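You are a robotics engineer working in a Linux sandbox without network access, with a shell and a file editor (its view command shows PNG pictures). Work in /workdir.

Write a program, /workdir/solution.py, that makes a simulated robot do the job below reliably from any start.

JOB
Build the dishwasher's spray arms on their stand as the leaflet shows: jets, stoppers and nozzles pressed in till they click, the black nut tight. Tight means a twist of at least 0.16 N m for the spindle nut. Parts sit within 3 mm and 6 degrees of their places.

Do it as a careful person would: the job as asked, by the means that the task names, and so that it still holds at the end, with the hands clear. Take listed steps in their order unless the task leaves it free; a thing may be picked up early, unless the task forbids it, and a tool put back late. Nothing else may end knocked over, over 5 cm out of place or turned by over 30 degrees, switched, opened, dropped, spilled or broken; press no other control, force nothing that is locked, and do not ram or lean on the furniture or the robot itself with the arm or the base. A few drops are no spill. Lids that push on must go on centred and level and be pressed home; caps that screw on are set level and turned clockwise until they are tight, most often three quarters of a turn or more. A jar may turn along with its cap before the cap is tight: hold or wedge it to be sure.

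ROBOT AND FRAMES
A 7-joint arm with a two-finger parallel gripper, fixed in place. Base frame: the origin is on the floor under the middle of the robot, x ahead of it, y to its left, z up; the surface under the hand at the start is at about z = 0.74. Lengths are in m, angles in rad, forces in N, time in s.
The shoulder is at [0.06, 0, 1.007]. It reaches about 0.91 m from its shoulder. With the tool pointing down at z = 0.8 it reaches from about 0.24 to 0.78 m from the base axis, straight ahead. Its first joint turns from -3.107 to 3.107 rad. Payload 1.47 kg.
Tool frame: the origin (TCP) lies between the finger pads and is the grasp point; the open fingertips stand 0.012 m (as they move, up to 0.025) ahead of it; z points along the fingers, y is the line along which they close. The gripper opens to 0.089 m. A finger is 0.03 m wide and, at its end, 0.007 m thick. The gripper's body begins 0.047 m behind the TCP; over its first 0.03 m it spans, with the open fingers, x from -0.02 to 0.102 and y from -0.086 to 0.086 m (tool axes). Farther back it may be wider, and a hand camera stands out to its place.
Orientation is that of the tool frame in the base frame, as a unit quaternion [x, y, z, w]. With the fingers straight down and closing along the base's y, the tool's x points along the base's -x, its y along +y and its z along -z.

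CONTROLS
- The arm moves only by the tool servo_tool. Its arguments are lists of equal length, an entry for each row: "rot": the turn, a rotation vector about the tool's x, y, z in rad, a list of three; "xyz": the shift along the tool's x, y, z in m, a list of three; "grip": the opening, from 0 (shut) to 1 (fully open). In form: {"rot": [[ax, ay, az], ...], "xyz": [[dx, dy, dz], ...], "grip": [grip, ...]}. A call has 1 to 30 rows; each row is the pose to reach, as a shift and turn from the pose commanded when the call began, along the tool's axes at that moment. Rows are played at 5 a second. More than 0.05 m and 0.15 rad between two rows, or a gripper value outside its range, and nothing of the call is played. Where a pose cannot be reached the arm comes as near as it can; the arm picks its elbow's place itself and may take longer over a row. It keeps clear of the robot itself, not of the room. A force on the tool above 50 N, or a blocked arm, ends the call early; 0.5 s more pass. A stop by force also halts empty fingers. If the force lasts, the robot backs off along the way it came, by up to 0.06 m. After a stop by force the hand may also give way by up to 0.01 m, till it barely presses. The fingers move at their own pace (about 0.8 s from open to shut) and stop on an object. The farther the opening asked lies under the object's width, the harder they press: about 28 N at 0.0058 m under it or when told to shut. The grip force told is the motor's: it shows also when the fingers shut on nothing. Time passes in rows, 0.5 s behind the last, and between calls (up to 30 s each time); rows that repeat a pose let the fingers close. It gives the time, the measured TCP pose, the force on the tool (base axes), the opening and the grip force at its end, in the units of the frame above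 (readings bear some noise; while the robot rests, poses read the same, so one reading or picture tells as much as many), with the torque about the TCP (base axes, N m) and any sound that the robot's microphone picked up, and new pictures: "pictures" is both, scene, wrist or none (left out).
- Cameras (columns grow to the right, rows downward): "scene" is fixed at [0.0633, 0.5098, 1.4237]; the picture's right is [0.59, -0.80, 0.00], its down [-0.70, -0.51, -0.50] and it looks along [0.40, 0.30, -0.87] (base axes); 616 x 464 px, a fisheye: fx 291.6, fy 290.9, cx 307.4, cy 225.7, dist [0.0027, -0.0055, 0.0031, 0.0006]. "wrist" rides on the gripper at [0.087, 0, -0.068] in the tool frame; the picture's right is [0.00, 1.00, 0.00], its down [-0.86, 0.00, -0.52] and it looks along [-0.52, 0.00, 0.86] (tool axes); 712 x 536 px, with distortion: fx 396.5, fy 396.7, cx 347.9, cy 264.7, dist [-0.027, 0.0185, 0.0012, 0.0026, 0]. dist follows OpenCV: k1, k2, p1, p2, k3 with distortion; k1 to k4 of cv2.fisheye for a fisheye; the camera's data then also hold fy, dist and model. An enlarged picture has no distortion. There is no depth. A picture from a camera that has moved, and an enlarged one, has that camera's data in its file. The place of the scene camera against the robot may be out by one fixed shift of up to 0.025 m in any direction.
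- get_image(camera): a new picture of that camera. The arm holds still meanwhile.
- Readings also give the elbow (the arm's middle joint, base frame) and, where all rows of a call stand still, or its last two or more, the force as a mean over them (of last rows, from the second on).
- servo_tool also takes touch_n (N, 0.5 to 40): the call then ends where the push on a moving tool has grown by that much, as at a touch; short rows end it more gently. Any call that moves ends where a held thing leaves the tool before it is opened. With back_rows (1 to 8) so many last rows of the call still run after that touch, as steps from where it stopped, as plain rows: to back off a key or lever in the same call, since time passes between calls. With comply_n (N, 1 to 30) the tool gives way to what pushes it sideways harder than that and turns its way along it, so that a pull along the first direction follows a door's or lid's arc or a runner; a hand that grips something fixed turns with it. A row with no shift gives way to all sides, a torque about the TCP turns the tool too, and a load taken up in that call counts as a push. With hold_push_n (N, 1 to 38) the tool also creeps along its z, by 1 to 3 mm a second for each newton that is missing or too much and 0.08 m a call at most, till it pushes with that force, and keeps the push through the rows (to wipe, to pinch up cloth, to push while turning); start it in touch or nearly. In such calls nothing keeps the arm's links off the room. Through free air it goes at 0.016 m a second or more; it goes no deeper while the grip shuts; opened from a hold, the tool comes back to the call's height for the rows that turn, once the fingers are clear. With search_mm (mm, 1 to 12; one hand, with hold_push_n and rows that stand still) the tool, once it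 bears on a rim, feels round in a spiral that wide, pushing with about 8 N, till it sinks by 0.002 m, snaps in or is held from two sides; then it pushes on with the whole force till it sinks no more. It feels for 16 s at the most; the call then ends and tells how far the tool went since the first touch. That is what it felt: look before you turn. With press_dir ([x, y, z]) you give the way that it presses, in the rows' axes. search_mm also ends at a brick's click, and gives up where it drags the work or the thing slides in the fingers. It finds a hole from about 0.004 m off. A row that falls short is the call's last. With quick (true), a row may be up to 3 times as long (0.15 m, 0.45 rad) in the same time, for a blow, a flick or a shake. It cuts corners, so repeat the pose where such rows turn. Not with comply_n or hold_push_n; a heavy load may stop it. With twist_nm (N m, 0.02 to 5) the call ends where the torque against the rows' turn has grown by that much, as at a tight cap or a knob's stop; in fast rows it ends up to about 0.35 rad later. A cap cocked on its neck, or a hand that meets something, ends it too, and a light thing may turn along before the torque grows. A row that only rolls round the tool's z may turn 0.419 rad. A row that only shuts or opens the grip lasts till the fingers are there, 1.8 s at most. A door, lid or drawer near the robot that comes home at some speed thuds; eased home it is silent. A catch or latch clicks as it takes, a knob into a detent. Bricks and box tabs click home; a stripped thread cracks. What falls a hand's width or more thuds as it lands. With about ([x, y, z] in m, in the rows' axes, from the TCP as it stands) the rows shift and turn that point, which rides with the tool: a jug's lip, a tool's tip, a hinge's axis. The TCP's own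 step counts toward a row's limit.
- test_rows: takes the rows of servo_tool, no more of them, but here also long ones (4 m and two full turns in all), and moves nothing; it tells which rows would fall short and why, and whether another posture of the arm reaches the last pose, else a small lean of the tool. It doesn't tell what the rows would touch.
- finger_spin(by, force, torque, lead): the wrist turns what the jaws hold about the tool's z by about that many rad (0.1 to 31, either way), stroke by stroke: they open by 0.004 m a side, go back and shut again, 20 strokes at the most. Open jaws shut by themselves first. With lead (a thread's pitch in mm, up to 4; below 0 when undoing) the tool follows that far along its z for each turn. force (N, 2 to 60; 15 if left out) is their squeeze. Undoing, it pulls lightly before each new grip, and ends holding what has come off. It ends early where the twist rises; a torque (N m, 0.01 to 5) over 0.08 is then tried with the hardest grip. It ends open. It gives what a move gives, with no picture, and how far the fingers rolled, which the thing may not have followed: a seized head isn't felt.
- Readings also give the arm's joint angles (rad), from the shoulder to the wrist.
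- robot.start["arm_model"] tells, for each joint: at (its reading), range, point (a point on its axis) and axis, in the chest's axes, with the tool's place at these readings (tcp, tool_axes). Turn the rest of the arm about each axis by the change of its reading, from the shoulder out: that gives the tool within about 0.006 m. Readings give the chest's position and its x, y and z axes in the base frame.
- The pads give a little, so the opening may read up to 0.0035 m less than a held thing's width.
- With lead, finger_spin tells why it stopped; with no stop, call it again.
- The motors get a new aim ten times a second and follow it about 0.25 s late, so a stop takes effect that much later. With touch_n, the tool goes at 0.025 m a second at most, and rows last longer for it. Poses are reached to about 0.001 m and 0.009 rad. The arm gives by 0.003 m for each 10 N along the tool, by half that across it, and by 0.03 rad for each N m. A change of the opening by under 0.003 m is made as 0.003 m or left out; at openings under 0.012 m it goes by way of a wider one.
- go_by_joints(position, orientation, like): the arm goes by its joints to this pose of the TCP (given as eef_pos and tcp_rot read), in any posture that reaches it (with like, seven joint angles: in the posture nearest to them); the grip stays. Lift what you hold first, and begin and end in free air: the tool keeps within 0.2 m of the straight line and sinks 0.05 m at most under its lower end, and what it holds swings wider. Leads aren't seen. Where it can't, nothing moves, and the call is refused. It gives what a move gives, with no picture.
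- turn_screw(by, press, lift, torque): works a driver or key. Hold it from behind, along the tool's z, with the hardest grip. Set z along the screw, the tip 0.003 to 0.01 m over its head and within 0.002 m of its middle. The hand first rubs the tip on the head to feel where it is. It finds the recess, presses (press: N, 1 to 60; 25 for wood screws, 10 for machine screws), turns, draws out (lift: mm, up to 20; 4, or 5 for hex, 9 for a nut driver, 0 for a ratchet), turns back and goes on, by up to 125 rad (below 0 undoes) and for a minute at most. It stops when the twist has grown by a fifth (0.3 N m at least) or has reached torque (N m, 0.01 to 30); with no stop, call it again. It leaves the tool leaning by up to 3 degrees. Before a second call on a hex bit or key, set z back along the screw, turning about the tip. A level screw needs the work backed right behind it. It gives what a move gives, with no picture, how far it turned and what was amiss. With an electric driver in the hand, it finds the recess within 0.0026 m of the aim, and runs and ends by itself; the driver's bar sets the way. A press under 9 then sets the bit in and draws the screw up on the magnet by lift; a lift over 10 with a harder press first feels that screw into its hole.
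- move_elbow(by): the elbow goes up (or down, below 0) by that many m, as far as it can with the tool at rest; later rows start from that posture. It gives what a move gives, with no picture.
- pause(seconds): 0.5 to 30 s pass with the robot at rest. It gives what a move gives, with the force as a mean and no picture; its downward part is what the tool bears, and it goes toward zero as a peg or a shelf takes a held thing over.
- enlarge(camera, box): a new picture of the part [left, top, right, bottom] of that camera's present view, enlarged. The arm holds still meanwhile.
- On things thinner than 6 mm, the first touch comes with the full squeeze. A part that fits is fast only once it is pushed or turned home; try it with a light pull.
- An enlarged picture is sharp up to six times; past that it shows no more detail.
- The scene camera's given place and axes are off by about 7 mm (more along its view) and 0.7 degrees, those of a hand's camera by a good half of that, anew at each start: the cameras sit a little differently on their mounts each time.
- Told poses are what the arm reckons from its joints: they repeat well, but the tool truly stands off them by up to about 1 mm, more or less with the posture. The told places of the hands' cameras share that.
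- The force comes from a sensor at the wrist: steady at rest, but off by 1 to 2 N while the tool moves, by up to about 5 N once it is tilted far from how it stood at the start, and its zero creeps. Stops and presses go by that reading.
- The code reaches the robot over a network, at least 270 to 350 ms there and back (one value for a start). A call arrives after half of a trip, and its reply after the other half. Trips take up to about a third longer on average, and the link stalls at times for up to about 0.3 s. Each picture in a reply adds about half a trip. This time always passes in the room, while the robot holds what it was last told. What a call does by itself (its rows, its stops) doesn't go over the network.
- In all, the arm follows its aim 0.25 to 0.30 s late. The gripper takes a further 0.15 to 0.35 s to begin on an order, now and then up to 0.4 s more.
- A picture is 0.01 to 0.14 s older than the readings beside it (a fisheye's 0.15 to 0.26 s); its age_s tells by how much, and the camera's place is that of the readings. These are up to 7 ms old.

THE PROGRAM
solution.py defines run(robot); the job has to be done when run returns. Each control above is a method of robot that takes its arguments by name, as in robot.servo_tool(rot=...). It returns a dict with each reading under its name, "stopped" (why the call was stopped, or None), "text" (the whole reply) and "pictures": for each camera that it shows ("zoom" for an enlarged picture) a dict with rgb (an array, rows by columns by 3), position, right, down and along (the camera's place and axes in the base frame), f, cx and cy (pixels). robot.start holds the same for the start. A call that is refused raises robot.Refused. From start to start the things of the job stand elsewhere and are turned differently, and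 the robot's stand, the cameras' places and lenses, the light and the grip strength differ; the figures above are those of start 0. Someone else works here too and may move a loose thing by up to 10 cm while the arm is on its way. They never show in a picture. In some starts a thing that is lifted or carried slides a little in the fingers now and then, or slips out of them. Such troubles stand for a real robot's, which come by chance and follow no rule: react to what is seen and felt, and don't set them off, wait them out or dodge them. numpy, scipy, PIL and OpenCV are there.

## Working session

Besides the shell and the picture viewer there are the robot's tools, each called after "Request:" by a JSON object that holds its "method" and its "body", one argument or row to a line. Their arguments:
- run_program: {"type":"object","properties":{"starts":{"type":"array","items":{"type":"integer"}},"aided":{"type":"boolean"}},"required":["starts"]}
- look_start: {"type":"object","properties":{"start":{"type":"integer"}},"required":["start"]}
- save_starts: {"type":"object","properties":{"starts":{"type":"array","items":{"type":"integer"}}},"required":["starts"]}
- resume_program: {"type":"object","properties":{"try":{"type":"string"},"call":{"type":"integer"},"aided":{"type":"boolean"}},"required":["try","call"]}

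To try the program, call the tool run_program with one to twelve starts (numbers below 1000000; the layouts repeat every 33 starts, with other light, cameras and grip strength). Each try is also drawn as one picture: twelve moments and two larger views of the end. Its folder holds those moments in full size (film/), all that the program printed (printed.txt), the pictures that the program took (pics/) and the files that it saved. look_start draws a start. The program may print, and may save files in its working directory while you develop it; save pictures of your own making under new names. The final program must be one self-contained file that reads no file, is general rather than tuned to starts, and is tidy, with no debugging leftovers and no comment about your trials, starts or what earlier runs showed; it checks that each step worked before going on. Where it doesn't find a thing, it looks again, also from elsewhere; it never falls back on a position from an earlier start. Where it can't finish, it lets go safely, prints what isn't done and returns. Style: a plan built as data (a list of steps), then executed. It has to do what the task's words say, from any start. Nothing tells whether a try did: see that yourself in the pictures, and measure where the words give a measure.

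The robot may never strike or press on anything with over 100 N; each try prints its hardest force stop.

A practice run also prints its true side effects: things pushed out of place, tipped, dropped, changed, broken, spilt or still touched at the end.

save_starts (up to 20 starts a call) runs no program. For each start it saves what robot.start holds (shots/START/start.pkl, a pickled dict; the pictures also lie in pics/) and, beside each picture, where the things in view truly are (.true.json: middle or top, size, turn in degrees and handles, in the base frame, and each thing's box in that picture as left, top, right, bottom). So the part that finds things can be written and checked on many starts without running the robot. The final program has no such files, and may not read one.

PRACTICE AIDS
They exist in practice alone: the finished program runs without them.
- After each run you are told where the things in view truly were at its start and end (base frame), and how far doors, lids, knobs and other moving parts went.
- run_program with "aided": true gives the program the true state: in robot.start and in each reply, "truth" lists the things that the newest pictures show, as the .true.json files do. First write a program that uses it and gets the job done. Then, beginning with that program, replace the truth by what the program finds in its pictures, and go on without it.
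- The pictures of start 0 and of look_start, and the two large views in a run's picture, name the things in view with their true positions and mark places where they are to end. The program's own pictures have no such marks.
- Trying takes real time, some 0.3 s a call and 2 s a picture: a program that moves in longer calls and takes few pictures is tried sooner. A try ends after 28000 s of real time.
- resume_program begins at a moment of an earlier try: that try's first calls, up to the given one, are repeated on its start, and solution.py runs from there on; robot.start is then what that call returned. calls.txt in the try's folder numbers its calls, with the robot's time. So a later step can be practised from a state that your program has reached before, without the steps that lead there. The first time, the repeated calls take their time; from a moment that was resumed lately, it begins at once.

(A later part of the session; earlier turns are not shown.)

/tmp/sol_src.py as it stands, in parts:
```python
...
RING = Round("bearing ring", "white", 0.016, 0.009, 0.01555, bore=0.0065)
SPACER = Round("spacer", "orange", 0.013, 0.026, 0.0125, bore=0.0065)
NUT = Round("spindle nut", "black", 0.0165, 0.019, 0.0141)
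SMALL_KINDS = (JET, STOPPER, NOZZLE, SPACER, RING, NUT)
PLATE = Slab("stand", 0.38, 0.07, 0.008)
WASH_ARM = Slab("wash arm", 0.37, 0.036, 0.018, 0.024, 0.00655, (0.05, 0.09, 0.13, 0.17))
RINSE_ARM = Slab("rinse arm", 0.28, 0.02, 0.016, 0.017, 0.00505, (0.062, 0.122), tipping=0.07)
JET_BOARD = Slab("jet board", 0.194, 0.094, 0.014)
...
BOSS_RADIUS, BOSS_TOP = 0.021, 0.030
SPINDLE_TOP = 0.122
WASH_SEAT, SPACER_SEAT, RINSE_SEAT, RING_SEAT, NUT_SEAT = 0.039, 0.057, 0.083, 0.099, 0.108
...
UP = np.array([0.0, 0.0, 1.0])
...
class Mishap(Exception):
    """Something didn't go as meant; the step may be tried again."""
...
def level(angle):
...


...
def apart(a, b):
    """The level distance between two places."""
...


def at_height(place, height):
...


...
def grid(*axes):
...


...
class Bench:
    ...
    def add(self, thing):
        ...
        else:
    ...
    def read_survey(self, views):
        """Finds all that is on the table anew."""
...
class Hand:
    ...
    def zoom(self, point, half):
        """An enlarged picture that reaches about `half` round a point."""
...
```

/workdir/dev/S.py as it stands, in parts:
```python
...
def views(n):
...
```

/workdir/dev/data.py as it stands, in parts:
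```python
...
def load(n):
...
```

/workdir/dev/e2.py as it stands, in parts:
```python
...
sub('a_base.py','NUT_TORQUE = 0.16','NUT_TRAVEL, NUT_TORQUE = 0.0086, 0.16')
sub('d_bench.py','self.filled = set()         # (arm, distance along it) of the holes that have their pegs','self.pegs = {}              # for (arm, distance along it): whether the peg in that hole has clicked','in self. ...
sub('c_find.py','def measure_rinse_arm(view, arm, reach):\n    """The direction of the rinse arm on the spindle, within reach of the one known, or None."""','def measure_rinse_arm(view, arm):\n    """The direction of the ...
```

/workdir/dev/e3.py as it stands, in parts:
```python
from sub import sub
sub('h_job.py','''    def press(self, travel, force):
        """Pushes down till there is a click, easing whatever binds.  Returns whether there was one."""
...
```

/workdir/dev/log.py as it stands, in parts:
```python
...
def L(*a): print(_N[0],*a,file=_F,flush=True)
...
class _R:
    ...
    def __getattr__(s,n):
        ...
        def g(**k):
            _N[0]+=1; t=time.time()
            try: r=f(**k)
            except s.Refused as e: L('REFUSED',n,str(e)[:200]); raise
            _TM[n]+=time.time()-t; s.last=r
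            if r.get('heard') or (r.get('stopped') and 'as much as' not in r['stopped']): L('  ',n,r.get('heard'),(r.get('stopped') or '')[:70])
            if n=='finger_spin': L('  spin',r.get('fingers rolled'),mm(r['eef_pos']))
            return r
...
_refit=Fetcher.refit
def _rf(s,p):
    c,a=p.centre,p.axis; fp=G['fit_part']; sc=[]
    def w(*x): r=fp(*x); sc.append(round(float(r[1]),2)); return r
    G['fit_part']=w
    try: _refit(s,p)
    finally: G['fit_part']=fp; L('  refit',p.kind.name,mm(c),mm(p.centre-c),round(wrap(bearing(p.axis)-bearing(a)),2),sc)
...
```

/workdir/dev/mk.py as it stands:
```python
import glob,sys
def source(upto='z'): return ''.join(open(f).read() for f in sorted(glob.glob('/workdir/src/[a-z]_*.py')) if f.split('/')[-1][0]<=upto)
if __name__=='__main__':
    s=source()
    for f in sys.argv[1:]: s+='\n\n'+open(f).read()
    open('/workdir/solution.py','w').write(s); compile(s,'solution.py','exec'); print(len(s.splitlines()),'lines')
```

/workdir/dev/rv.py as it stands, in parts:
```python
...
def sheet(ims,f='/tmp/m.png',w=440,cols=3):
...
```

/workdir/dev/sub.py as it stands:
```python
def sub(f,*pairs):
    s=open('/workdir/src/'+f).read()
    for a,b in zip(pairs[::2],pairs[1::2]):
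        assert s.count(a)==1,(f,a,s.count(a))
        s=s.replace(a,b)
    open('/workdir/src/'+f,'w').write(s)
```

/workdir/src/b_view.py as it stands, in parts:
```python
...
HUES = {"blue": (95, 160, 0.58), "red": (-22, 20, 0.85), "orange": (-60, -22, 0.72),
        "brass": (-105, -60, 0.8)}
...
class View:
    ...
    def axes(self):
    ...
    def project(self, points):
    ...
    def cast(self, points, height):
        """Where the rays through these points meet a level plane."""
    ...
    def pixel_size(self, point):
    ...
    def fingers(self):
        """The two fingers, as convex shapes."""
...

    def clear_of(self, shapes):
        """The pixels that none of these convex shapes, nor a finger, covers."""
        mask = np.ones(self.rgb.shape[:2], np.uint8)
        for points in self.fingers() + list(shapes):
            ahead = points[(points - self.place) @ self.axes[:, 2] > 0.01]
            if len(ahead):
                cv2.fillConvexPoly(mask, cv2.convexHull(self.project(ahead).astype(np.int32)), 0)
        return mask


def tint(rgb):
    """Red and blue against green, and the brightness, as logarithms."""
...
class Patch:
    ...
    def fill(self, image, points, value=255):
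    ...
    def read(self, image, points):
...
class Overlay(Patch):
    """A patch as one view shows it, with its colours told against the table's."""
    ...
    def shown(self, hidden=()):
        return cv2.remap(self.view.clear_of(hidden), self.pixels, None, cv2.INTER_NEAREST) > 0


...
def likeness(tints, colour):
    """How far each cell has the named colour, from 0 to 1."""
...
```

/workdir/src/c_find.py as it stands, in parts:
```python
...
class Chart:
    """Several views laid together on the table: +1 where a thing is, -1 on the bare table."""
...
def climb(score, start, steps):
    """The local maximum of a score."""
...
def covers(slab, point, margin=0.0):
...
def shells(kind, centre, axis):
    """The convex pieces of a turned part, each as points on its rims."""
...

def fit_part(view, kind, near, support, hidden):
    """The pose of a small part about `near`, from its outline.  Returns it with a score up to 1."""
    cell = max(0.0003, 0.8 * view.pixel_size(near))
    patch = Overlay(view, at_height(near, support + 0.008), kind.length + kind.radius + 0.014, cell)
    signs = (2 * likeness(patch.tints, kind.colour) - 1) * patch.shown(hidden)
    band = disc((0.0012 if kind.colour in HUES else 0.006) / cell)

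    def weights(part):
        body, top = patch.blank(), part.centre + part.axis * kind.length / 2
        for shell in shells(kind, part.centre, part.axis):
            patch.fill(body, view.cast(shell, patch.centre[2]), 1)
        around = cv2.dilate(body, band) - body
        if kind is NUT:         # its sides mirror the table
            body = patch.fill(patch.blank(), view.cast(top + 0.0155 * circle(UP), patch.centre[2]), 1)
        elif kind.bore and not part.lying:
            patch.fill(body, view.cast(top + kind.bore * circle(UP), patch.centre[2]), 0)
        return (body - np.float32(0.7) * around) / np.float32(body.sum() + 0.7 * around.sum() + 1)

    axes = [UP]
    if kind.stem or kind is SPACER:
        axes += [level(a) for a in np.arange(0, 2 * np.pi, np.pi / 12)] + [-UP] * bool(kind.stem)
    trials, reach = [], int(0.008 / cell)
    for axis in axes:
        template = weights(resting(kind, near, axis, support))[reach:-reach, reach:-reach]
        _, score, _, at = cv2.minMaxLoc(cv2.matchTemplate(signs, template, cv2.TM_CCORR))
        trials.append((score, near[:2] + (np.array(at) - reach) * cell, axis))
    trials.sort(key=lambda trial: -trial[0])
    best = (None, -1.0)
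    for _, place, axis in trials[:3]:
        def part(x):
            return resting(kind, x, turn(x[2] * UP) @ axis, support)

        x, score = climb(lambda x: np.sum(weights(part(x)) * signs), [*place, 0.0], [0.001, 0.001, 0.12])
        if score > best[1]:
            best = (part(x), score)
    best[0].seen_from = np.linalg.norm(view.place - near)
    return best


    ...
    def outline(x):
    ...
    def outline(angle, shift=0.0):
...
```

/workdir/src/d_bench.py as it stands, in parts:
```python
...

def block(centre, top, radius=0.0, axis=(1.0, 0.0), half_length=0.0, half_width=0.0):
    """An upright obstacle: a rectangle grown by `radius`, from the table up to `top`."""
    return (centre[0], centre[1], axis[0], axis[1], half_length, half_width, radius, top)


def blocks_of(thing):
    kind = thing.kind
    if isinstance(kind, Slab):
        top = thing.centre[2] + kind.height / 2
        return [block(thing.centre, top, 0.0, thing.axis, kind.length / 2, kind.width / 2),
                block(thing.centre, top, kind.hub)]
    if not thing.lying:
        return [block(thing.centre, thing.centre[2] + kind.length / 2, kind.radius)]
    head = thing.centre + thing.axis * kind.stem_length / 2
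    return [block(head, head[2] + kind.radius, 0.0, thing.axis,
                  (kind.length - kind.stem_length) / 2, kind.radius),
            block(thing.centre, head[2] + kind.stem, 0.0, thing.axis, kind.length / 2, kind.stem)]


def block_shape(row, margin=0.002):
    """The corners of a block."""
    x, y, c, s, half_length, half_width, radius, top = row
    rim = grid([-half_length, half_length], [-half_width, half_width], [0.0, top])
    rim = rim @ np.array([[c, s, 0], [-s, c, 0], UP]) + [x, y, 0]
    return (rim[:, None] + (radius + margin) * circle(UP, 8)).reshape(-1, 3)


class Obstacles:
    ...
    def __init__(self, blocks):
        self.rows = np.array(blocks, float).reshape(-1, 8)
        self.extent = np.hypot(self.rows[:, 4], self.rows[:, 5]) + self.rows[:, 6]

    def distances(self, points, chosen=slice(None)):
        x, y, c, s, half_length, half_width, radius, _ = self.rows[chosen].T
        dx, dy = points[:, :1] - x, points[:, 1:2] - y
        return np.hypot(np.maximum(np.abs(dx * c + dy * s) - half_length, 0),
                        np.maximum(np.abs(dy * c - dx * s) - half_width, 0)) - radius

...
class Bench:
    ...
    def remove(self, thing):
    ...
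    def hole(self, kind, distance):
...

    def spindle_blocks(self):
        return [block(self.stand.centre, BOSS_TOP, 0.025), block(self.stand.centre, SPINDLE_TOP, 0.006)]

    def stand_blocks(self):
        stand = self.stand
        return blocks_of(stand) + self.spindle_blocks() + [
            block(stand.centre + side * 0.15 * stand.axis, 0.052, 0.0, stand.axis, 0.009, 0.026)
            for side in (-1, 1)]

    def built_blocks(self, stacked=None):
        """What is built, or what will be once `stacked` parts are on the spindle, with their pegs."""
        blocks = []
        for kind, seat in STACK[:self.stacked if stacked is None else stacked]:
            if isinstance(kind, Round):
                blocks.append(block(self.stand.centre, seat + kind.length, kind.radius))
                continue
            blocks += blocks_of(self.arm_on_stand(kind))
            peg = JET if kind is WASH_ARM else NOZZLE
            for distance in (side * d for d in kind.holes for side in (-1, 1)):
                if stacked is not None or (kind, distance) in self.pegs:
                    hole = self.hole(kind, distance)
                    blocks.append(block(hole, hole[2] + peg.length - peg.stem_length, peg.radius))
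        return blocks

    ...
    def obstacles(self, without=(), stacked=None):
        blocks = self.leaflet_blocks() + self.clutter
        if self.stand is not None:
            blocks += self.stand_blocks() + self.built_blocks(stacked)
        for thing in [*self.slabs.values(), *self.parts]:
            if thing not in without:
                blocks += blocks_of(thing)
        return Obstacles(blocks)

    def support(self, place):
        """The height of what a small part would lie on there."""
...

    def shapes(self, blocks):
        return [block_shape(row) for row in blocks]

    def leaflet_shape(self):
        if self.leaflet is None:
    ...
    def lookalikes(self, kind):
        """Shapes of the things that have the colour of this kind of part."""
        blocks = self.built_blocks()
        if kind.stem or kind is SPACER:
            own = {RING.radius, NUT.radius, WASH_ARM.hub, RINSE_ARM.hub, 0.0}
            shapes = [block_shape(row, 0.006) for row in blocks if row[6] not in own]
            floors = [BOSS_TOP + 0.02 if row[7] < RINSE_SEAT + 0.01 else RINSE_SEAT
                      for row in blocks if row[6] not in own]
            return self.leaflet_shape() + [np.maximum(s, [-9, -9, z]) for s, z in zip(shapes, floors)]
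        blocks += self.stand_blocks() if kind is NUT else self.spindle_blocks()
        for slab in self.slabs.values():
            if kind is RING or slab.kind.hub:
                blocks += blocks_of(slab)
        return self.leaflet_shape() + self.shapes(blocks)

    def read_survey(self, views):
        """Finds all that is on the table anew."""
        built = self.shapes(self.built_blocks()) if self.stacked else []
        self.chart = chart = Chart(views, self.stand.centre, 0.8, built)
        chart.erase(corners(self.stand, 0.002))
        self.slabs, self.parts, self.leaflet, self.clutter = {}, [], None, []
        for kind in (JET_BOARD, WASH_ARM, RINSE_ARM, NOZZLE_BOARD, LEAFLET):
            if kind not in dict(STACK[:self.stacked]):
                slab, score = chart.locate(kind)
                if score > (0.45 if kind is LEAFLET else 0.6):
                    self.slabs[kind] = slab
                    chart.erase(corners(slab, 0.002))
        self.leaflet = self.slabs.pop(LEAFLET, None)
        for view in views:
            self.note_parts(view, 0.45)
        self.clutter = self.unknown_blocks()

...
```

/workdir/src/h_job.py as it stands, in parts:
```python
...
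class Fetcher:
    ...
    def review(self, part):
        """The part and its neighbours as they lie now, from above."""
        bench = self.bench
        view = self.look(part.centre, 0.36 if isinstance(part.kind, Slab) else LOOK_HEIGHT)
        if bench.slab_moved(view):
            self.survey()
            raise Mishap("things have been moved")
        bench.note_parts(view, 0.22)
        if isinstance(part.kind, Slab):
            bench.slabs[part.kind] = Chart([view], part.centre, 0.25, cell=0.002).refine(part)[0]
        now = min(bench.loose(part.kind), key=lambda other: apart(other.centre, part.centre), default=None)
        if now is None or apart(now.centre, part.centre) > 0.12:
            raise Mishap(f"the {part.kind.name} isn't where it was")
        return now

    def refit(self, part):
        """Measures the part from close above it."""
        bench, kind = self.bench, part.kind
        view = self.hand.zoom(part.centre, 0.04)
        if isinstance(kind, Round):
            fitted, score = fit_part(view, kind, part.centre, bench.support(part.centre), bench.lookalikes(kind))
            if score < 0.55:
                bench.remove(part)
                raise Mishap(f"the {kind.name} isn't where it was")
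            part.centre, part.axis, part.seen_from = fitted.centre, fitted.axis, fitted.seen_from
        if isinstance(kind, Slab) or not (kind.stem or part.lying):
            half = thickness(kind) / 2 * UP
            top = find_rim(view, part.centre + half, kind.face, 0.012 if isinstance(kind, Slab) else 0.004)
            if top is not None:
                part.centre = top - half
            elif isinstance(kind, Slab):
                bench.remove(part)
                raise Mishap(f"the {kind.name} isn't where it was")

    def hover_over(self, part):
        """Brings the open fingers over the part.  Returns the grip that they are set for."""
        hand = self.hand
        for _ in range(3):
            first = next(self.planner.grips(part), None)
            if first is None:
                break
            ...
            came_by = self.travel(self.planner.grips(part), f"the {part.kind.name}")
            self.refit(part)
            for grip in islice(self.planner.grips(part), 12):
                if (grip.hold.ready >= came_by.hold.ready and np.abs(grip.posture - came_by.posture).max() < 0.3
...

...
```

```bash
cd /workdir/dev; export OMP_NUM_THREADS=1; cat > e1.py <<'E'
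from sub import sub
sub('b_view.py','''    def clear_of(self, shapes):
        """The pixels that none of these convex shapes, nor a finger, covers."""
        mask = np.ones(self.rgb.shape[:2], np.uint8)
        for points in self.fingers() + list(shapes):
            ahead = points[(points - self.place) @ self.axes[:, 2] > 0.01]
            if len(ahead):
                cv2.fillConvexPoly(mask, cv2.convexHull(self.project(ahead).astype(np.int32)), 0)
        return mask


''','''
''','''        return cv2.remap(self.view.clear_of(hidden), self.pixels, None, cv2.INTER_NEAREST) > 0
''','''        """The cells in the picture that neither a finger nor one of these convex shapes covers."""
        view = self.view
        mask = cv2.remap(np.ones(view.rgb.shape[:2], np.uint8), self.pixels, None, cv2.INTER_NEAREST)
        for shape in [*view.fingers(), *hidden]:
            below = shape[shape[:, 2] < view.place[2] - 0.005]
            if len(below):
                self.fill(mask, view.cast(below, self.centre[2]), 0)
        return mask > 0
''')
sub('c_find.py','''def fit_part(view, kind, near, support, hidden):
    """The pose of a small part about `near`, from its outline.  Returns it with a score up to 1."""
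    cell = max(0.0003, 0.8 * view.pixel_size(near))
    patch = Overlay(view, at_height(near, support + 0.008), kind.length + kind.radius + 0.014, cell)
    signs = (2 * likeness(patch.tints, kind.colour) - 1) * patch.shown(hidden)
''','''def resting_axes(kind, support):
    """The ways in which a part may rest; only the boards have holes for a peg's stem."""
    lying = [level(angle) for angle in np.arange(0, 2 * np.pi, np.pi / 12)]
    if kind.stem:
        return [UP if support == JET_BOARD.height else -UP] + lying
    return [UP] + lying * (kind is SPACER)


def share_shown(view, part, hidden):
    patch = Overlay(view, part.centre, 0.06, 0.001)
    points = np.concatenate(shells(part.kind, part.centre, part.axis))
    return patch.read(np.float32(patch.shown(hidden)), view.cast(points, part.centre[2])).mean()


def fit_part(view, kind, near, support, hidden, axes=None):
    """The pose of a small part about `near`, from its outline.  Returns it with a score up to 1."""
    cell = max(0.0003, 0.8 * view.pixel_size(near))
    patch = Overlay(view, at_height(near, support + 0.008), kind.length + kind.radius + 0.014, cell)
    shown = patch.shown(hidden)
    signs = (2 * likeness(patch.tints, kind.colour) - 1) * shown
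''','''    axes = [UP]
    if kind.stem or kind is SPACER:
        axes += [level(a) for a in np.arange(0, 2 * np.pi, np.pi / 12)] + [-UP] * bool(kind.stem)
    trials, reach = [], int(0.008 / cell)
    for axis in axes:
''','''    def match(part):
        weight = weights(part)
        return np.sum(weight * signs) / max(np.abs(weight[shown]).sum(), 0.7)

    trials, reach = [], int(0.008 / cell)
    for axis in axes or resting_axes(kind, support):
''','''    trials.sort(key=lambda trial: -trial[0])
    best = (None, -1.0)
    for _, place, axis in trials[:3]:
''','''    best = (None, -2.0)
    for _, place, axis in trials[:1] + sorted(trials[1:], key=lambda trial: -trial[0])[:3]:
''','''        x, score = climb(lambda x: np.sum(weights(part(x)) * signs), [*place, 0.0], [0.001, 0.001, 0.12])
        if score > best[1]:
''','''        x, score = climb(lambda x: match(part(x)), [*place, 0.0], [0.001, 0.001, 0.12])
        if score > best[1] + (0.05 if best[0] and best[0].axis[2] > 0.7 else 0.0):
''')
sub('d_bench.py','''def block(centre, top, radius=0.0, axis=(1.0, 0.0), half_length=0.0, half_width=0.0):
    """An upright obstacle: a rectangle grown by `radius`, from the table up to `top`."""
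    return (centre[0], centre[1], axis[0], axis[1], half_length, half_width, radius, top)
''','''def block(centre, top, radius=0.0, axis=(1.0, 0.0), half_length=0.0, half_width=0.0, floor=0.0):
    """An upright obstacle: a rectangle grown by `radius`, from `floor` up to `top`."""
    return (centre[0], centre[1], axis[0], axis[1], half_length, half_width, radius, top, floor)
''','''        top = thing.centre[2] + kind.height / 2
        return [block(thing.centre, top, 0.0, thing.axis, kind.length / 2, kind.width / 2),
                block(thing.centre, top, kind.hub)]
''','''        floor, top = thing.centre[2] - kind.height / 2, thing.centre[2] + kind.height / 2
        return [block(thing.centre, top, 0.0, thing.axis, kind.length / 2, kind.width / 2, floor),
                block(thing.centre, top, kind.hub, floor=floor)]
''','''radius, top = row
    rim = grid([-half_length, half_length], [-half_width, half_width], [0.0, top])''','''radius, top, floor = row
    rim = grid([-half_length, half_length], [-half_width, half_width], [floor, top])''',
'reshape(-1, 8)','reshape(-1, 9)',
'''radius, _ = self.rows[chosen].T''','''radius = self.rows[chosen, :7].T''',
'''    def stand_blocks(self):
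        stand = self.stand
        return blocks_of(stand) + self.spindle_blocks() + [
            block(stand.centre + side * 0.15 * stand.axis, 0.052, 0.0, stand.axis, 0.009, 0.026)
            for side in (-1, 1)]
''','''    def stand_blocks(self):
        """The spindle and the cradles."""
        stand = self.stand
        return [block(stand.centre, BOSS_TOP, 0.025), block(stand.centre, SPINDLE_TOP, 0.006),
                *(block(stand.centre + side * 0.15 * stand.axis, 0.052, 0.0, stand.axis, 0.009, 0.026)
                  for side in (-1, 1))]
''','''    def spindle_blocks(self):
        return [block(self.stand.centre, BOSS_TOP, 0.025), block(self.stand.centre, SPINDLE_TOP, 0.006)]

''','','''seat + kind.length, kind.radius))''','''seat + kind.length, kind.radius, floor=seat))''',
'''peg.stem_length, peg.radius))''','''peg.stem_length, peg.radius, floor=hole[2]))''',
'''blocks += self.stand_blocks() + self.built_blocks(stacked)''','''blocks += blocks_of(self.stand) + self.stand_blocks() + self.built_blocks(stacked)''',
'''    def shapes(self, blocks):
        return [block_shape(row) for row in blocks]

''','',
'''        """Shapes of the things that have the colour of this kind of part."""
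        blocks = self.built_blocks()
        if kind.stem or kind is SPACER:
            own = {RING.radius, NUT.radius, WASH_ARM.hub, RINSE_ARM.hub, 0.0}
            shapes = [block_shape(row, 0.006) for row in blocks if row[6] not in own]
            floors = [BOSS_TOP + 0.02 if row[7] < RINSE_SEAT + 0.01 else RINSE_SEAT
                      for row in blocks if row[6] not in own]
            return self.leaflet_shape() + [np.maximum(s, [-9, -9, z]) for s, z in zip(shapes, floors)]
        blocks += self.stand_blocks() if kind is NUT else self.spindle_blocks()
        for slab in self.slabs.values():
            if kind is RING or slab.kind.hub:
                blocks += blocks_of(slab)
        return self.leaflet_shape() + self.shapes(blocks)
''','''        """Shapes of the things that may hide this kind of part or be taken for it."""
        blocks = self.stand_blocks() + self.built_blocks()
        if kind.colour in HUES:
            return self.leaflet_shape() + [np.maximum(block_shape(row, 0.003), [-9, -9, 0.024]) for row in blocks]
        for slab in [self.stand, *self.slabs.values()]:
            if slab.kind.hub or (slab.kind is PLATE) == (kind is NUT):
                blocks += blocks_of(slab)
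        return self.leaflet_shape() + [block_shape(row) for row in blocks]
''','''        built = self.shapes(self.built_blocks()) if self.stacked else []
        self.chart = chart = Chart(views, self.stand.centre, 0.8, built)
''','''        self.chart = chart = Chart(views, self.stand.centre, 0.8, [block_shape(row) for row in self.built_blocks()])
''')
sub('h_job.py','''        if now is None or apart(now.centre, part.centre) > 0.12:
            raise Mishap(f"the {part.kind.name} isn't where it was")
        return now

    def refit(self, part):
        """Measures the part from close above it."""
        bench, kind = self.bench, part.kind
        view = self.hand.zoom(part.centre, 0.04)
        if isinstance(kind, Round):
            fitted, score = fit_part(view, kind, part.centre, bench.support(part.centre), bench.lookalikes(kind))
            if score < 0.55:
                bench.remove(part)
                raise Mishap(f"the {kind.name} isn't where it was")
''','''        if now is None or apart(now.centre, part.centre) > 0.12:
            raise Mishap(f"the {part.kind.name} isn't where it was")
        if isinstance(now.kind, Round):
            self.refit(now, None)
        return now

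    def refit(self, part, axes):
        """Measures the part in an enlarged picture, if it shows; it may rest along any of the axes."""
        bench, kind = self.bench, part.kind
        view = self.hand.zoom(part.centre, 0.04)
        if isinstance(kind, Round):
            hidden = bench.lookalikes(kind)
            if share_shown(view, part, hidden) < 0.65:
                return
            fitted, score = fit_part(view, kind, part.centre, bench.support(part.centre), hidden, axes)
            if score < 0.55:
                raise Mishap(f"the {kind.name} isn't where it was")
''','''            elif isinstance(kind, Slab):
                bench.remove(part)
''','''            elif isinstance(kind, Slab):
''','''            self.refit(part)
''','''            self.refit(part, [part.axis])
''')
E
python3 e1.py; sed -i 's/def _rf(s,p):/def _rf(s,p,ax):/; s/try: _refit(s,p)/try: _refit(s,p,ax)/' log.py
python3 - <<'E'
s=open('/workdir/dev/log.py').read()
s=s.replace("except s.Refused as e: L('REFUSED',n,str(e)[:200]); raise","except s.Refused as e: _N[0]-=1; L('REFUSED',n,str(e)[:100],np.round(s.last['joint angles'],2),np.round(k.get('like',0),2)); raise")
open('/workdir/dev/log.py','w').write(s)
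E
ls; cat data.py | head -30
```

```text
S.py
ba0.py
bench.pkl
c1.py
c2.py
c3.py
c4.py
c5.py
c6.py
c7.py
c8.py
cal0.npy
cam0.py
circ0.py
d1.py
data.py
e1.py
e10.py
e11.py
e12.py
e13.py
e2.py
e3.py
e4.py
e4h.py
e5.py
e6.py
e7.py
e8.py
e9.py
fcal.pkl
fcal.py
fcal2.py
fcal3.py
kin.py
lib0.py
log.py
mk.py
mont.py
o1.py
p1.py
p2.py
p3.py
p4.py
p5.py
p6.py
rv.py
s1.py
slabs.pkl
sm.py
sub.py
t1.py
t2.py
t3.py
t4.py
t5.py
v1.py
v2.py
v3.py
x0.py
x1.py
x2.py
x3.py
x4.py
import pickle,glob,cv2,numpy as np
def load(n):
    f=sorted(glob.glob(f'/workdir/runs/*_start{n}/log.pkl'))[-1]
    L,T=pickle.load(open(f,'rb'))
    for p in L: p['rgb']=cv2.imdecode(p['rgb'],cv2.IMREAD_COLOR)
    return L,T
```

```bash
cd /workdir/dev; export OMP_NUM_THREADS=1; python3 - <<'E'
from sub import sub
sub('b_view.py','''            below = shape[shape[:, 2] < view.place[2] - 0.005]
            if len(below):
                self.fill(mask, view.cast(below, self.centre[2]), 0)
''','''            below = np.minimum(shape, [np.inf, np.inf, view.place[2] - 0.005])
            self.fill(mask, view.cast(below, self.centre[2]), 0)
''')
E
cat > t1.py <<'E'
from S import *
import collections
tot=collections.Counter()
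for n in range(33,66)[int(sys.argv[1])::2]:
    W,Z,T,o=views(n); b,arm,pl=bench(n); t=time.time(); b.read_survey(W); msg=[]
    used=set()
    for tr in T:
        k=next((k for k in SMALL_KINDS if tr['name'].startswith(k.name) and 'board' not in tr['name']),None)
        if k is None: continue
        c=[p for p in b.parts if p.kind is k and apart(p.centre,tr['c'])<.008]
        if not c: msg.append(('miss',k.name,tr['c'].round(3))); continue
        used.add(id(c[0])); tot[k.name,c[0].lying,int(round(c[0].axis[2]))]+=1
        if abs(c[0].centre[2]-tr['c'][2])>.0025: msg.append(('z',k.name,tr['c'].round(4),c[0].centre.round(4),c[0].axis.round(1)))
    msg+=[('false',p.kind.name,p.centre.round(3)) for p in b.parts if id(p) not in used]
    print(n,len(W),len(b.slabs),len(b.clutter),len(b.parts),'%.1f'%(time.time()-t),msg,flush=True)
print(tot)
E
(python3 t1.py 0 > /tmp/a0 2>&1 & python3 t1.py 1 > /tmp/a1 2>&1; wait); cat /tmp/a0 /tmp/a1 | cut -c1-300
```

```text
33 7 4 0 16 5.9 [('false', 'jet', array([0.483, 0.359, 0.008])), ('false', 'jet', array([0.4  , 0.371, 0.016])), ('false', 'jet', array([0.42 , 0.547, 0.008])), ('false', 'stopper', array([0.382, 0.454, 0.008])), ('false', 'nozzle', array([ 0.721, -0.04 ,  0.012])), ('false', 'nozzle', array([0.73 ,
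35 7 4 0 16 6.5 [('false', 'jet', array([0.348, 0.45 , 0.008])), ('false', 'jet', array([0.24 , 0.62 , 0.008])), ('false', 'jet', array([0.208, 0.552, 0.012])), ('false', 'stopper', array([0.242, 0.406, 0.016])), ('false', 'nozzle', array([0.197, 0.262, 0.007])), ('false', 'nozzle', array([0.38 , 0.
37 7 4 0 15 5.5 [('false', 'jet', array([0.38 , 0.484, 0.008])), ('false', 'jet', array([0.311, 0.261, 0.012])), ('false', 'stopper', array([0.342, 0.461, 0.008])), ('false', 'nozzle', array([0.675, 0.116, 0.007])), ('false', 'spindle nut', array([0.423, 0.178, 0.01 ])), ('false', 'nozzle', array([0
39 7 4 0 16 7.1 [('false', 'jet', array([0.385, 0.327, 0.016])), ('false', 'jet', array([0.294, 0.276, 0.008])), ('false', 'stopper', array([0.44 , 0.491, 0.008])), ('false', 'nozzle', array([0.654, 0.108, 0.007])), ('false', 'nozzle', array([0.478, 0.119, 0.007])), ('false', 'nozzle', array([0.783,
41 7 4 0 16 6.0 [('false', 'jet', array([0.45 , 0.429, 0.016])), ('false', 'jet', array([0.455, 0.528, 0.008])), ('false', 'stopper', array([0.371, 0.62 , 0.008])), ('false', 'nozzle', array([0.597, 0.402, 0.007])), ('false', 'nozzle', array([0.541, 0.405, 0.007])), ('false', 'nozzle', array([0.516,
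43 7 4 0 16 6.1 [('false', 'jet', array([0.498, 0.194, 0.016])), ('false', 'jet', array([0.41 , 0.305, 0.016])), ('false', 'stopper', array([0.383, 0.204, 0.008])), ('false', 'nozzle', array([ 0.449, -0.019,  0.007])), ('false', 'nozzle', array([0.768, 0.095, 0.007])), ('false', 'nozzle', array([0.8
45 7 4 0 16 6.4 [('false', 'jet', array([0.354, 0.075, 0.008])), ('false', 'jet', array([0.451, 0.118, 0.008])), ('false', 'jet', array([0.421, 0.321, 0.016])), ('false', 'stopper', array([0.49 , 0.458, 0.008])), ('false', 'nozzle', array([0.575, 0.181, 0.007])), ('false', 'spindle nut', array([0.58
47 7 4 0 16 6.2 [('false', 'jet', array([0.43 , 0.312, 0.016])), ('false', 'jet', array([0.322, 0.573, 0.008])), ('false', 'stopper', array([0.327, 0.246, 0.008])), ('false', 'nozzle', array([0.436, 0.245, 0.02 ])), ('false', 'nozzle', array([0.564, 0.17 , 0.015])), ('false', 'nozzle', array([0.661,
49 7 4 0 16 6.1 [('false', 'jet', array([ 0.549, -0.023,  0.016])), ('false', 'jet', array([ 0.491, -0.012,  0.008])), ('false', 'stopper', array([0.586, 0.13 , 0.008])), ('false', 'nozzle', array([ 0.364, -0.333,  0.012])), ('false', 'nozzle', array([ 0.734, -0.454,  0.007])), ('false', 'nozzle', a
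51 7 4 0 16 6.1 [('false', 'stopper', array([0.241, 0.379, 0.008])), ('false', 'nozzle', array([0.543, 0.368, 0.007])), ('false', 'nozzle', array([0.521, 0.427, 0.007])), ('false', 'nozzle', array([0.691, 0.187, 0.007])), ('false', 'nozzle', array([0.736, 0.107, 0.012])), ('false', 'spindle nut', ar
53 7 4 0 15 5.5 [('false', 'jet', array([0.295, 0.321, 0.008])), ('false', 'jet', array([0.121, 0.41 , 0.008])), ('false', 'spindle nut', array([0.613, 0.297, 0.01 ])), ('false', 'nozzle', array([0.632, 0.056, 0.012])), ('false', 'nozzle', array([0.434, 0.127, 0.007])), ('false', 'nozzle', array([0.
55 7 4 0 16 5.5 [('false', 'jet', array([0.314, 0.425, 0.016])), ('false', 'jet', array([0.274, 0.523, 0.008])), ('false', 'nozzle', array([0.363, 0.374, 0.015])), ('false', 'nozzle', array([0.56 , 0.23 , 0.015])), ('false', 'nozzle', array([0.748, 0.414, 0.007])), ('false', 'nozzle', array([0.44 , 
57 7 4 0 16 5.9 [('false', 'jet', array([0.443, 0.39 , 0.016])), ('false', 'jet', array([0.397, 0.566, 0.008])), ('false', 'stopper', array([0.441, 0.512, 0.008])), ('false', 'jet', array([0.429, 0.189, 0.008])), ('false', 'jet', array([0.369, 0.248, 0.008])), ('false', 'nozzle', array([0.505, 0.142
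59 7 4 0 16 5.9 [('false', 'jet', array([0.193, 0.391, 0.008])), ('false', 'jet', array([0.32 , 0.389, 0.016])), ('false', 'jet', array([0.241, 0.427, 0.016])), ('false', 'jet', array([0.294, 0.218, 0.008])), ('false', 'nozzle', array([0.387, 0.293, 0.015])), ('false', 'nozzle', array([0.608, 0.198,
61 7 4 0 16 6.4 [('false', 'jet', array([0.386, 0.387, 0.008])), ('false', 'jet', array([0.328, 0.455, 0.008])), ('false', 'jet', array([0.315, 0.568, 0.008])), ('false', 'jet', array([0.516, 0.457, 0.008])), ('false', 'stopper', array([0.289, 0.523, 0.008])), ('false', 'nozzle', array([0.393, 0.103
63 7 4 0 16 5.7 [('false', 'jet', array([0.418, 0.222, 0.008])), ('false', 'jet', array([0.356, 0.27 , 0.008])), ('false', 'nozzle', array([0.469, 0.188, 0.007])), ('false', 'nozzle', array([0.533, 0.014, 0.007])), ('false', 'nozzle', array([0.814, 0.231, 0.007])), ('false', 'nozzle', array([0.781, 
65 7 4 0 15 6.0 [('miss', 'spacer', array([0.832, 0.171, 0.013])), ('false', 'jet', array([0.306, 0.343, 0.016])), ('false', 'jet', array([0.225, 0.46 , 0.008])), ('false', 'jet', array([0.286, 0.495, 0.008])), ('false', 'stopper', array([0.359, 0.227, 0.008])), ('false', 'stopper', array([0.334, 0.
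Counter({('bearing ring', np.False_, 1): 34, ('spacer', np.False_, 1): 16, ('spindle nut', np.False_, 1): 11})
34 7 4 0 16 6.2 [('false', 'jet', array([0.62 , 0.067, 0.016])), ('false', 'jet', array([0.532, 0.043, 0.008])), ('false', 'nozzle', array([ 0.626, -0.006,  0.007])), ('false', 'nozzle', array([ 0.539, -0.228,  0.007])), ('false', 'nozzle', array([ 0.671, -0.388,  0.007])), ('false', 'nozzle', array
36 7 4 0 16 6.1 [('false', 'jet', array([0.243, 0.496, 0.016])), ('false', 'jet', array([0.132, 0.468, 0.008])), ('false', 'nozzle', array([0.151, 0.29 , 0.007])), ('false', 'nozzle', array([0.028, 0.455, 0.007])), ('false', 'nozzle', array([0.479, 0.138, 0.007])), ('false', 'nozzle', array([0.431, 
38 7 4 0 16 6.0 [('false', 'jet', array([0.296, 0.315, 0.008])), ('false', 'stopper', array([0.316, 0.377, 0.016])), ('false', 'stopper', array([0.343, 0.57 , 0.008])), ('false', 'nozzle', array([0.417, 0.206, 0.007])), ('false', 'nozzle', array([0.478, 0.052, 0.007])), ('false', 'nozzle', array([0.
40 7 4 0 16 6.3 [('false', 'jet', array([0.294, 0.327, 0.008])), ('false', 'stopper', array([0.212, 0.383, 0.008])), ('false', 'nozzle', array([0.651, 0.167, 0.007])), ('false', 'nozzle', array([0.429, 0.204, 0.007])), ('false', 'spindle nut', array([0.581, 0.146, 0.01 ])), ('false', 'nozzle', array
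42 7 4 0 16 5.9 [('false', 'jet', array([0.417, 0.411, 0.008])), ('false', 'jet', array([0.243, 0.451, 0.008])), ('false', 'jet', array([0.306, 0.507, 0.008])), ('false', 'stopper', array([0.354, 0.321, 0.016])), ('false', 'nozzle', array([0.607, 0.131, 0.007])), ('false', 'nozzle', array([0.63 , 0.
44 7 4 0 16 6.3 [('false', 'stopper', array([0.489, 0.265, 0.008])), ('false', 'nozzle', array([0.721, 0.274, 0.007])), ('false', 'nozzle', array([0.59 , 0.337, 0.007])), ('false', 'nozzle', array([0.467, 0.124, 0.007])), ('false', 'nozzle', array([0.862, 0.212, 0.007])), ('false', 'jet', array([0.4
46 4 3 1 10 4.0 [('false', 'jet', array([0.359, 0.413, 0.008])), ('false', 'stopper', array([0.336, 0.589, 0.008])), ('false', 'nozzle', array([0.418, 0.272, 0.015])), ('false', 'nozzle', array([0.681, 0.034, 0.007])), ('false', 'nozzle', array([0.434, 0.124, 0.007])), ('false', 'nozzle', array([0.7
48 7 4 0 16 6.3 [('false', 'jet', array([0.408, 0.213, 0.008])), ('false', 'nozzle', array([0.504, 0.09 , 0.015])), ('false', 'nozzle', array([ 0.41 , -0.346,  0.007])), ('false', 'nozzle', array([ 0.742, -0.266,  0.007])), ('false', 'nozzle', array([ 0.454, -0.368,  0.007])), ('false', 'jet', array
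50 7 4 0 16 6.5 [('miss', 'bearing ring', array([0.753, 0.168, 0.004])), ('false', 'jet', array([0.304, 0.294, 0.008])), ('false', 'jet', array([0.103, 0.43 , 0.008])), ('false', 'nozzle', array([0.259, 0.189, 0.007])), ('false', 'nozzle', array([0.597, 0.225, 0.007])), ('false', 'nozzle', array([0.
52 7 4 0 15 6.7 [('false', 'jet', array([0.363, 0.228, 0.008])), ('false', 'jet', array([0.487, 0.281, 0.008])), ('false', 'jet', array([0.363, 0.412, 0.008])), ('false', 'jet', array([0.352, 0.458, 0.008])), ('false', 'nozzle', array([0.406, 0.261, 0.015])), ('false', 'nozzle', array([0.656, 0.141,
54 7 4 0 16 6.1 [('false', 'jet', array([0.363, 0.179, 0.008])), ('false', 'jet', array([0.399, 0.279, 0.016])), ('false', 'stopper', array([0.383, 0.343, 0.016])), ('false', 'nozzle', array([0.356, 0.091, 0.007])), ('false', 'nozzle', array([0.704, 0.158, 0.007])), ('false', 'nozzle', array([0.882,
56 7 4 0 15 6.0 [('miss', 'bearing ring', array([0.7  , 0.485, 0.004])), ('false', 'jet', array([0.355, 0.37 , 0.016])), ('false', 'jet', array([0.112, 0.471, 0.008])), ('false', 'jet', array([0.138, 0.442, 0.008])), ('false', 'stopper', array([0.254, 0.401, 0.016])), ('false', 'nozzle', array([0.22
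58 7 4 0 16 5.6 [('false', 'jet', array([0.547, 0.468, 0.008])), ('false', 'jet', array([0.438, 0.404, 0.012])), ('false', 'stopper', array([0.661, 0.397, 0.008])), ('false', 'nozzle', array([0.516, 0.32 , 0.015])), ('false', 'nozzle', array([0.548, 0.407, 0.007])), ('false', 'nozzle', array([0.416,
60 7 4 0 15 5.9 [('miss', 'spacer', array([0.859, 0.225, 0.013])), ('false', 'jet', array([0.329, 0.181, 0.008])), ('false', 'jet', array([0.357, 0.403, 0.016])), ('false', 'stopper', array([0.47 , 0.283, 0.016])), ('false', 'nozzle', array([0.427, 0.299, 0.015])), ('false', 'nozzle', array([0.528, 
62 7 4 0 16 6.4 [('false', 'jet', array([0.394, 0.199, 0.008])), ('false', 'jet', array([0.471, 0.301, 0.008])), ('false', 'stopper', array([0.424, 0.28 , 0.016])), ('false', 'nozzle', array([0.444, 0.16 , 0.007])), ('false', 'nozzle', array([ 0.538, -0.061,  0.007])), ('false', 'spindle nut', array
64 7 4 0 16 6.7 [('false', 'jet', array([0.355, 0.342, 0.016])), ('false', 'stopper', array([0.265, 0.213, 0.008])), ('false', 'stopper', array([0.476, 0.298, 0.008])), ('false', 'nozzle', array([0.5  , 0.043, 0.007])), ('false', 'nozzle', array([0.323, 0.157, 0.007])), ('false', 'nozzle', array([0.
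Counter({('bearing ring', np.False_, 1): 30, ('spacer', np.False_, 1): 15, ('spindle nut', np.False_, 1): 11})
```

```bash
cd /workdir/dev; export OMP_NUM_THREADS=1; python3 - <<'E'
from S import *
L,T=load(33); print([t['name'] for t in T]); print(T[5])
E
sed -i "s/tr\['name'\].startswith(k.name)/k.name in tr['name']/; s/^    print(n,len(W)/    if msg or b.clutter: print(n,len(W)/" t1.py
(python3 t1.py 0 > /tmp/a0 2>&1 & python3 t1.py 1 > /tmp/a1 2>&1; wait); cat /tmp/a0 /tmp/a1 | sed 's/array//g' | cut -c1-260
```

```text
['bearing ring', 'wash arm', 'spacer', 'rinse arm', 'bearing ring', 'wash jet', 'wash jet', 'wash jet', 'wash jet', 'wash jet', 'flush stopper', 'flush stopper', 'rinse nozzle', 'rinse nozzle', 'rinse nozzle', 'rinse nozzle', 'wash jet', 'spindle nut']
{'name': 'wash jet', 'centre': [0.363, 0.656, 0.749], 'size': [0.017, 0.017, 0.024], 'yaw': 111.0, 'tilt': 90, 'foot_top_z': [0.737, 0.761]}
33 7 4 0 16 6.0 [('z', 'nozzle', ([ 0.721, -0.045,  0.007]), ([ 0.7215, -0.0399,  0.0115]), ([ 0.,  0., -1.]))]
37 7 4 0 15 5.2 [('z', 'jet', ([0.311, 0.261, 0.008]), ([0.3109, 0.2608, 0.012 ]), ([ 0.,  0., -1.])), ('miss', 'jet', ([0.029, 0.447, 0.008])), ('false', 'spindle nut', ([0.423, 0.178, 0.01 ])), ('false', 'nozzle', ([ 0.609, -0.136,  0.007]))]
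45 7 4 0 16 6.6 [('false', 'spindle nut', ([0.585, 0.013, 0.01 ]))]
47 7 4 0 16 6.3 [('z', 'nozzle', ([0.441, 0.245, 0.015]), ([0.4362, 0.245 , 0.0195]), ([ 0.,  0., -1.])), ('false', 'nozzle', ([0.661, 0.196, 0.007])), ('false', 'spindle nut', ([0.812, 0.161, 0.01 ]))]
49 7 4 0 16 5.6 [('z', 'nozzle', ([ 0.362, -0.338,  0.007]), ([ 0.3638, -0.3332,  0.0115]), ([ 0.,  0., -1.]))]
51 7 4 0 16 5.9 [('z', 'nozzle', ([0.739, 0.108, 0.007]), ([0.7361, 0.1065, 0.0115]), ([ 0.,  0., -1.])), ('false', 'nozzle', ([0.691, 0.187, 0.007])), ('false', 'spindle nut', ([0.769, 0.262, 0.01 ]))]
53 7 4 0 15 5.6 [('z', 'stopper', ([-0.001,  0.503,  0.008]), ([-0.0044,  0.5042,  0.012 ]), ([ 0.,  0., -1.])), ('z', 'nozzle', ([0.634, 0.053, 0.007]), ([0.6322, 0.056 , 0.0115]), ([ 0.,  0., -1.])), ('miss', 'nozzle', ([0.81 , 0.244, 0.007])), ('false', 'sp
55 7 4 0 16 5.6 [('z', 'nozzle', ([0.438, 0.238, 0.007]), ([0.4395, 0.2357, 0.0115]), ([ 0.,  0., -1.])), ('false', 'spindle nut', ([0.766, 0.145, 0.01 ]))]
59 7 4 0 16 6.4 [('z', 'nozzle', ([0.62 , 0.031, 0.007]), ([0.6223, 0.0294, 0.0115]), ([ 0.,  0., -1.]))]
63 7 4 0 16 6.1 [('z', 'stopper', ([0.078, 0.462, 0.008]), ([0.0799, 0.463 , 0.012 ]), ([ 0.,  0., -1.])), ('false', 'nozzle', ([0.781, 0.098, 0.007]))]
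65 7 4 0 15 5.7 [('miss', 'spacer', ([0.832, 0.171, 0.013]))]
Counter({('jet', np.True_, 0): 98, ('nozzle', np.True_, 0): 56, ('bearing ring', np.False_, 1): 34, ('stopper', np.True_, 0): 32, ('spacer', np.False_, 1): 16, ('spindle nut', np.False_, 1): 11, ('nozzle', np.False_, -1): 7, ('jet', np.False_, -1): 2, ('stoppe
34 7 4 0 16 5.8 [('z', 'stopper', ([0.443, 0.375, 0.008]), ([0.4418, 0.3763, 0.012 ]), ([ 0.,  0., -1.])), ('z', 'nozzle', ([ 0.622, -0.004,  0.015]), ([ 0.6262, -0.006 ,  0.0067]), ([0.7, 0.7, 0. ]))]
36 7 4 0 16 6.1 [('false', 'spindle nut', ([0.503, 0.282, 0.01 ]))]
40 7 4 0 16 6.2 [('false', 'spindle nut', ([0.581, 0.146, 0.01 ])), ('false', 'nozzle', ([0.781, 0.159, 0.007]))]
42 7 4 0 16 5.9 [('false', 'spindle nut', ([ 0.488, -0.   ,  0.01 ]))]
44 7 4 0 16 6.2 [('z', 'stopper', ([0.225, 0.44 , 0.008]), ([0.2286, 0.4395, 0.012 ]), ([ 0.,  0., -1.]))]
46 4 3 1 10 4.0 [('miss', 'jet', ([0.139, 0.371, 0.008]))]
50 7 4 0 16 5.9 [('miss', 'bearing ring', ([0.753, 0.168, 0.004])), ('z', 'stopper', ([0.005, 0.57 , 0.008]), ([0.0011, 0.5747, 0.012 ]), ([ 0.,  0., -1.])), ('false', 'bearing ring', ([0.761, 0.171, 0.004]))]
52 7 4 0 15 6.6 [('false', 'nozzle', ([0.656, 0.141, 0.007]))]
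56 7 4 0 15 6.0 [('miss', 'bearing ring', ([0.7  , 0.485, 0.004]))]
60 7 4 0 15 6.0 [('miss', 'spacer', ([0.859, 0.225, 0.013])), ('z', 'jet', ([0.281, 0.445, 0.016]), ([0.2774, 0.4417, 0.02  ]), ([ 0.,  0., -1.])), ('z', 'jet', ([0.319, 0.483, 0.016]), ([0.3214, 0.4876, 0.02  ]), ([ 0.,  0., -1.])), ('z', 'nozzle', ([0.801, 0
62 7 4 0 16 6.9 [('miss', 'jet', ([0.539, 0.546, 0.008])), ('z', 'nozzle', ([ 0.807, -0.029,  0.007]), ([ 0.8139, -0.0283,  0.0115]), ([ 0.,  0., -1.])), ('false', 'spindle nut', ([0.705, 0.095, 0.01 ])), ('false', 'nozzle', ([0.785, 0.128, 0.007])), ('false',
Counter({('jet', np.True_, 0): 87, ('nozzle', np.True_, 0): 58, ('bearing ring', np.False_, 1): 30, ('stopper', np.True_, 0): 28, ('spacer', np.False_, 1): 15, ('spindle nut', np.False_, 1): 11, ('stopper', np.False_, -1): 3, ('jet', np.False_, -1): 3, ('nozzl
```

```bash
cd /workdir/dev; export OMP_NUM_THREADS=1; python3 - <<'E'
from sub import sub
sub('c_find.py','''    best = (None, -2.0)
''','''    fits = []
''','''        if score > best[1] + (0.05 if best[0] and best[0].axis[2] > 0.7 else 0.0):
            best = (part(x), score)
    best[0].seen_from = np.linalg.norm(view.place - near)
    return best
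''','''        fits.append((replace(part(x), seen_from=np.linalg.norm(view.place - near)), score))
    return max(fits, key=lambda fit: fit[1] + 0.06 * fit[0].axis[2])
''')
E
cat > t2.py <<'E'
from rv import *
ims=[]
for n,c in ((65,(.832,.171)),(60,(.859,.225)),(56,(.7,.485)),(53,(.81,.244)),(62,(.539,.546)),(37,(.029,.447))):
    W,Z,T,o=views(n); b,arm,pl=bench(n); c=np.array([*c,.01]); print(n,[(p.kind.name,p.centre.round(3)) for p in b.parts if apart(p.centre,c)<.02])
    v=min(W,key=lambda v:apart(v.place,c)); ov=Overlay(v,c,.12,.001); rgb=cv2.remap(v.rgb,ov.pixels,None,1)
    rgb[~ov.shown(b.lookalikes(SPACER))]//=2; ims.append(rgb)
sheet(ims)
E
python3 t2.py
```

```text
65 [('spacer', array([0.832, 0.171, 0.013]))]
60 [('spacer', array([0.859, 0.225, 0.013]))]
56 [('bearing ring', array([0.701, 0.484, 0.004]))]
53 [('nozzle', array([0.812, 0.245, 0.007]))]
62 [('jet', array([0.543, 0.553, 0.008])), ('jet', array([0.541, 0.547, 0.008]))]
37 [('jet', array([0.028, 0.446, 0.008]))]
```

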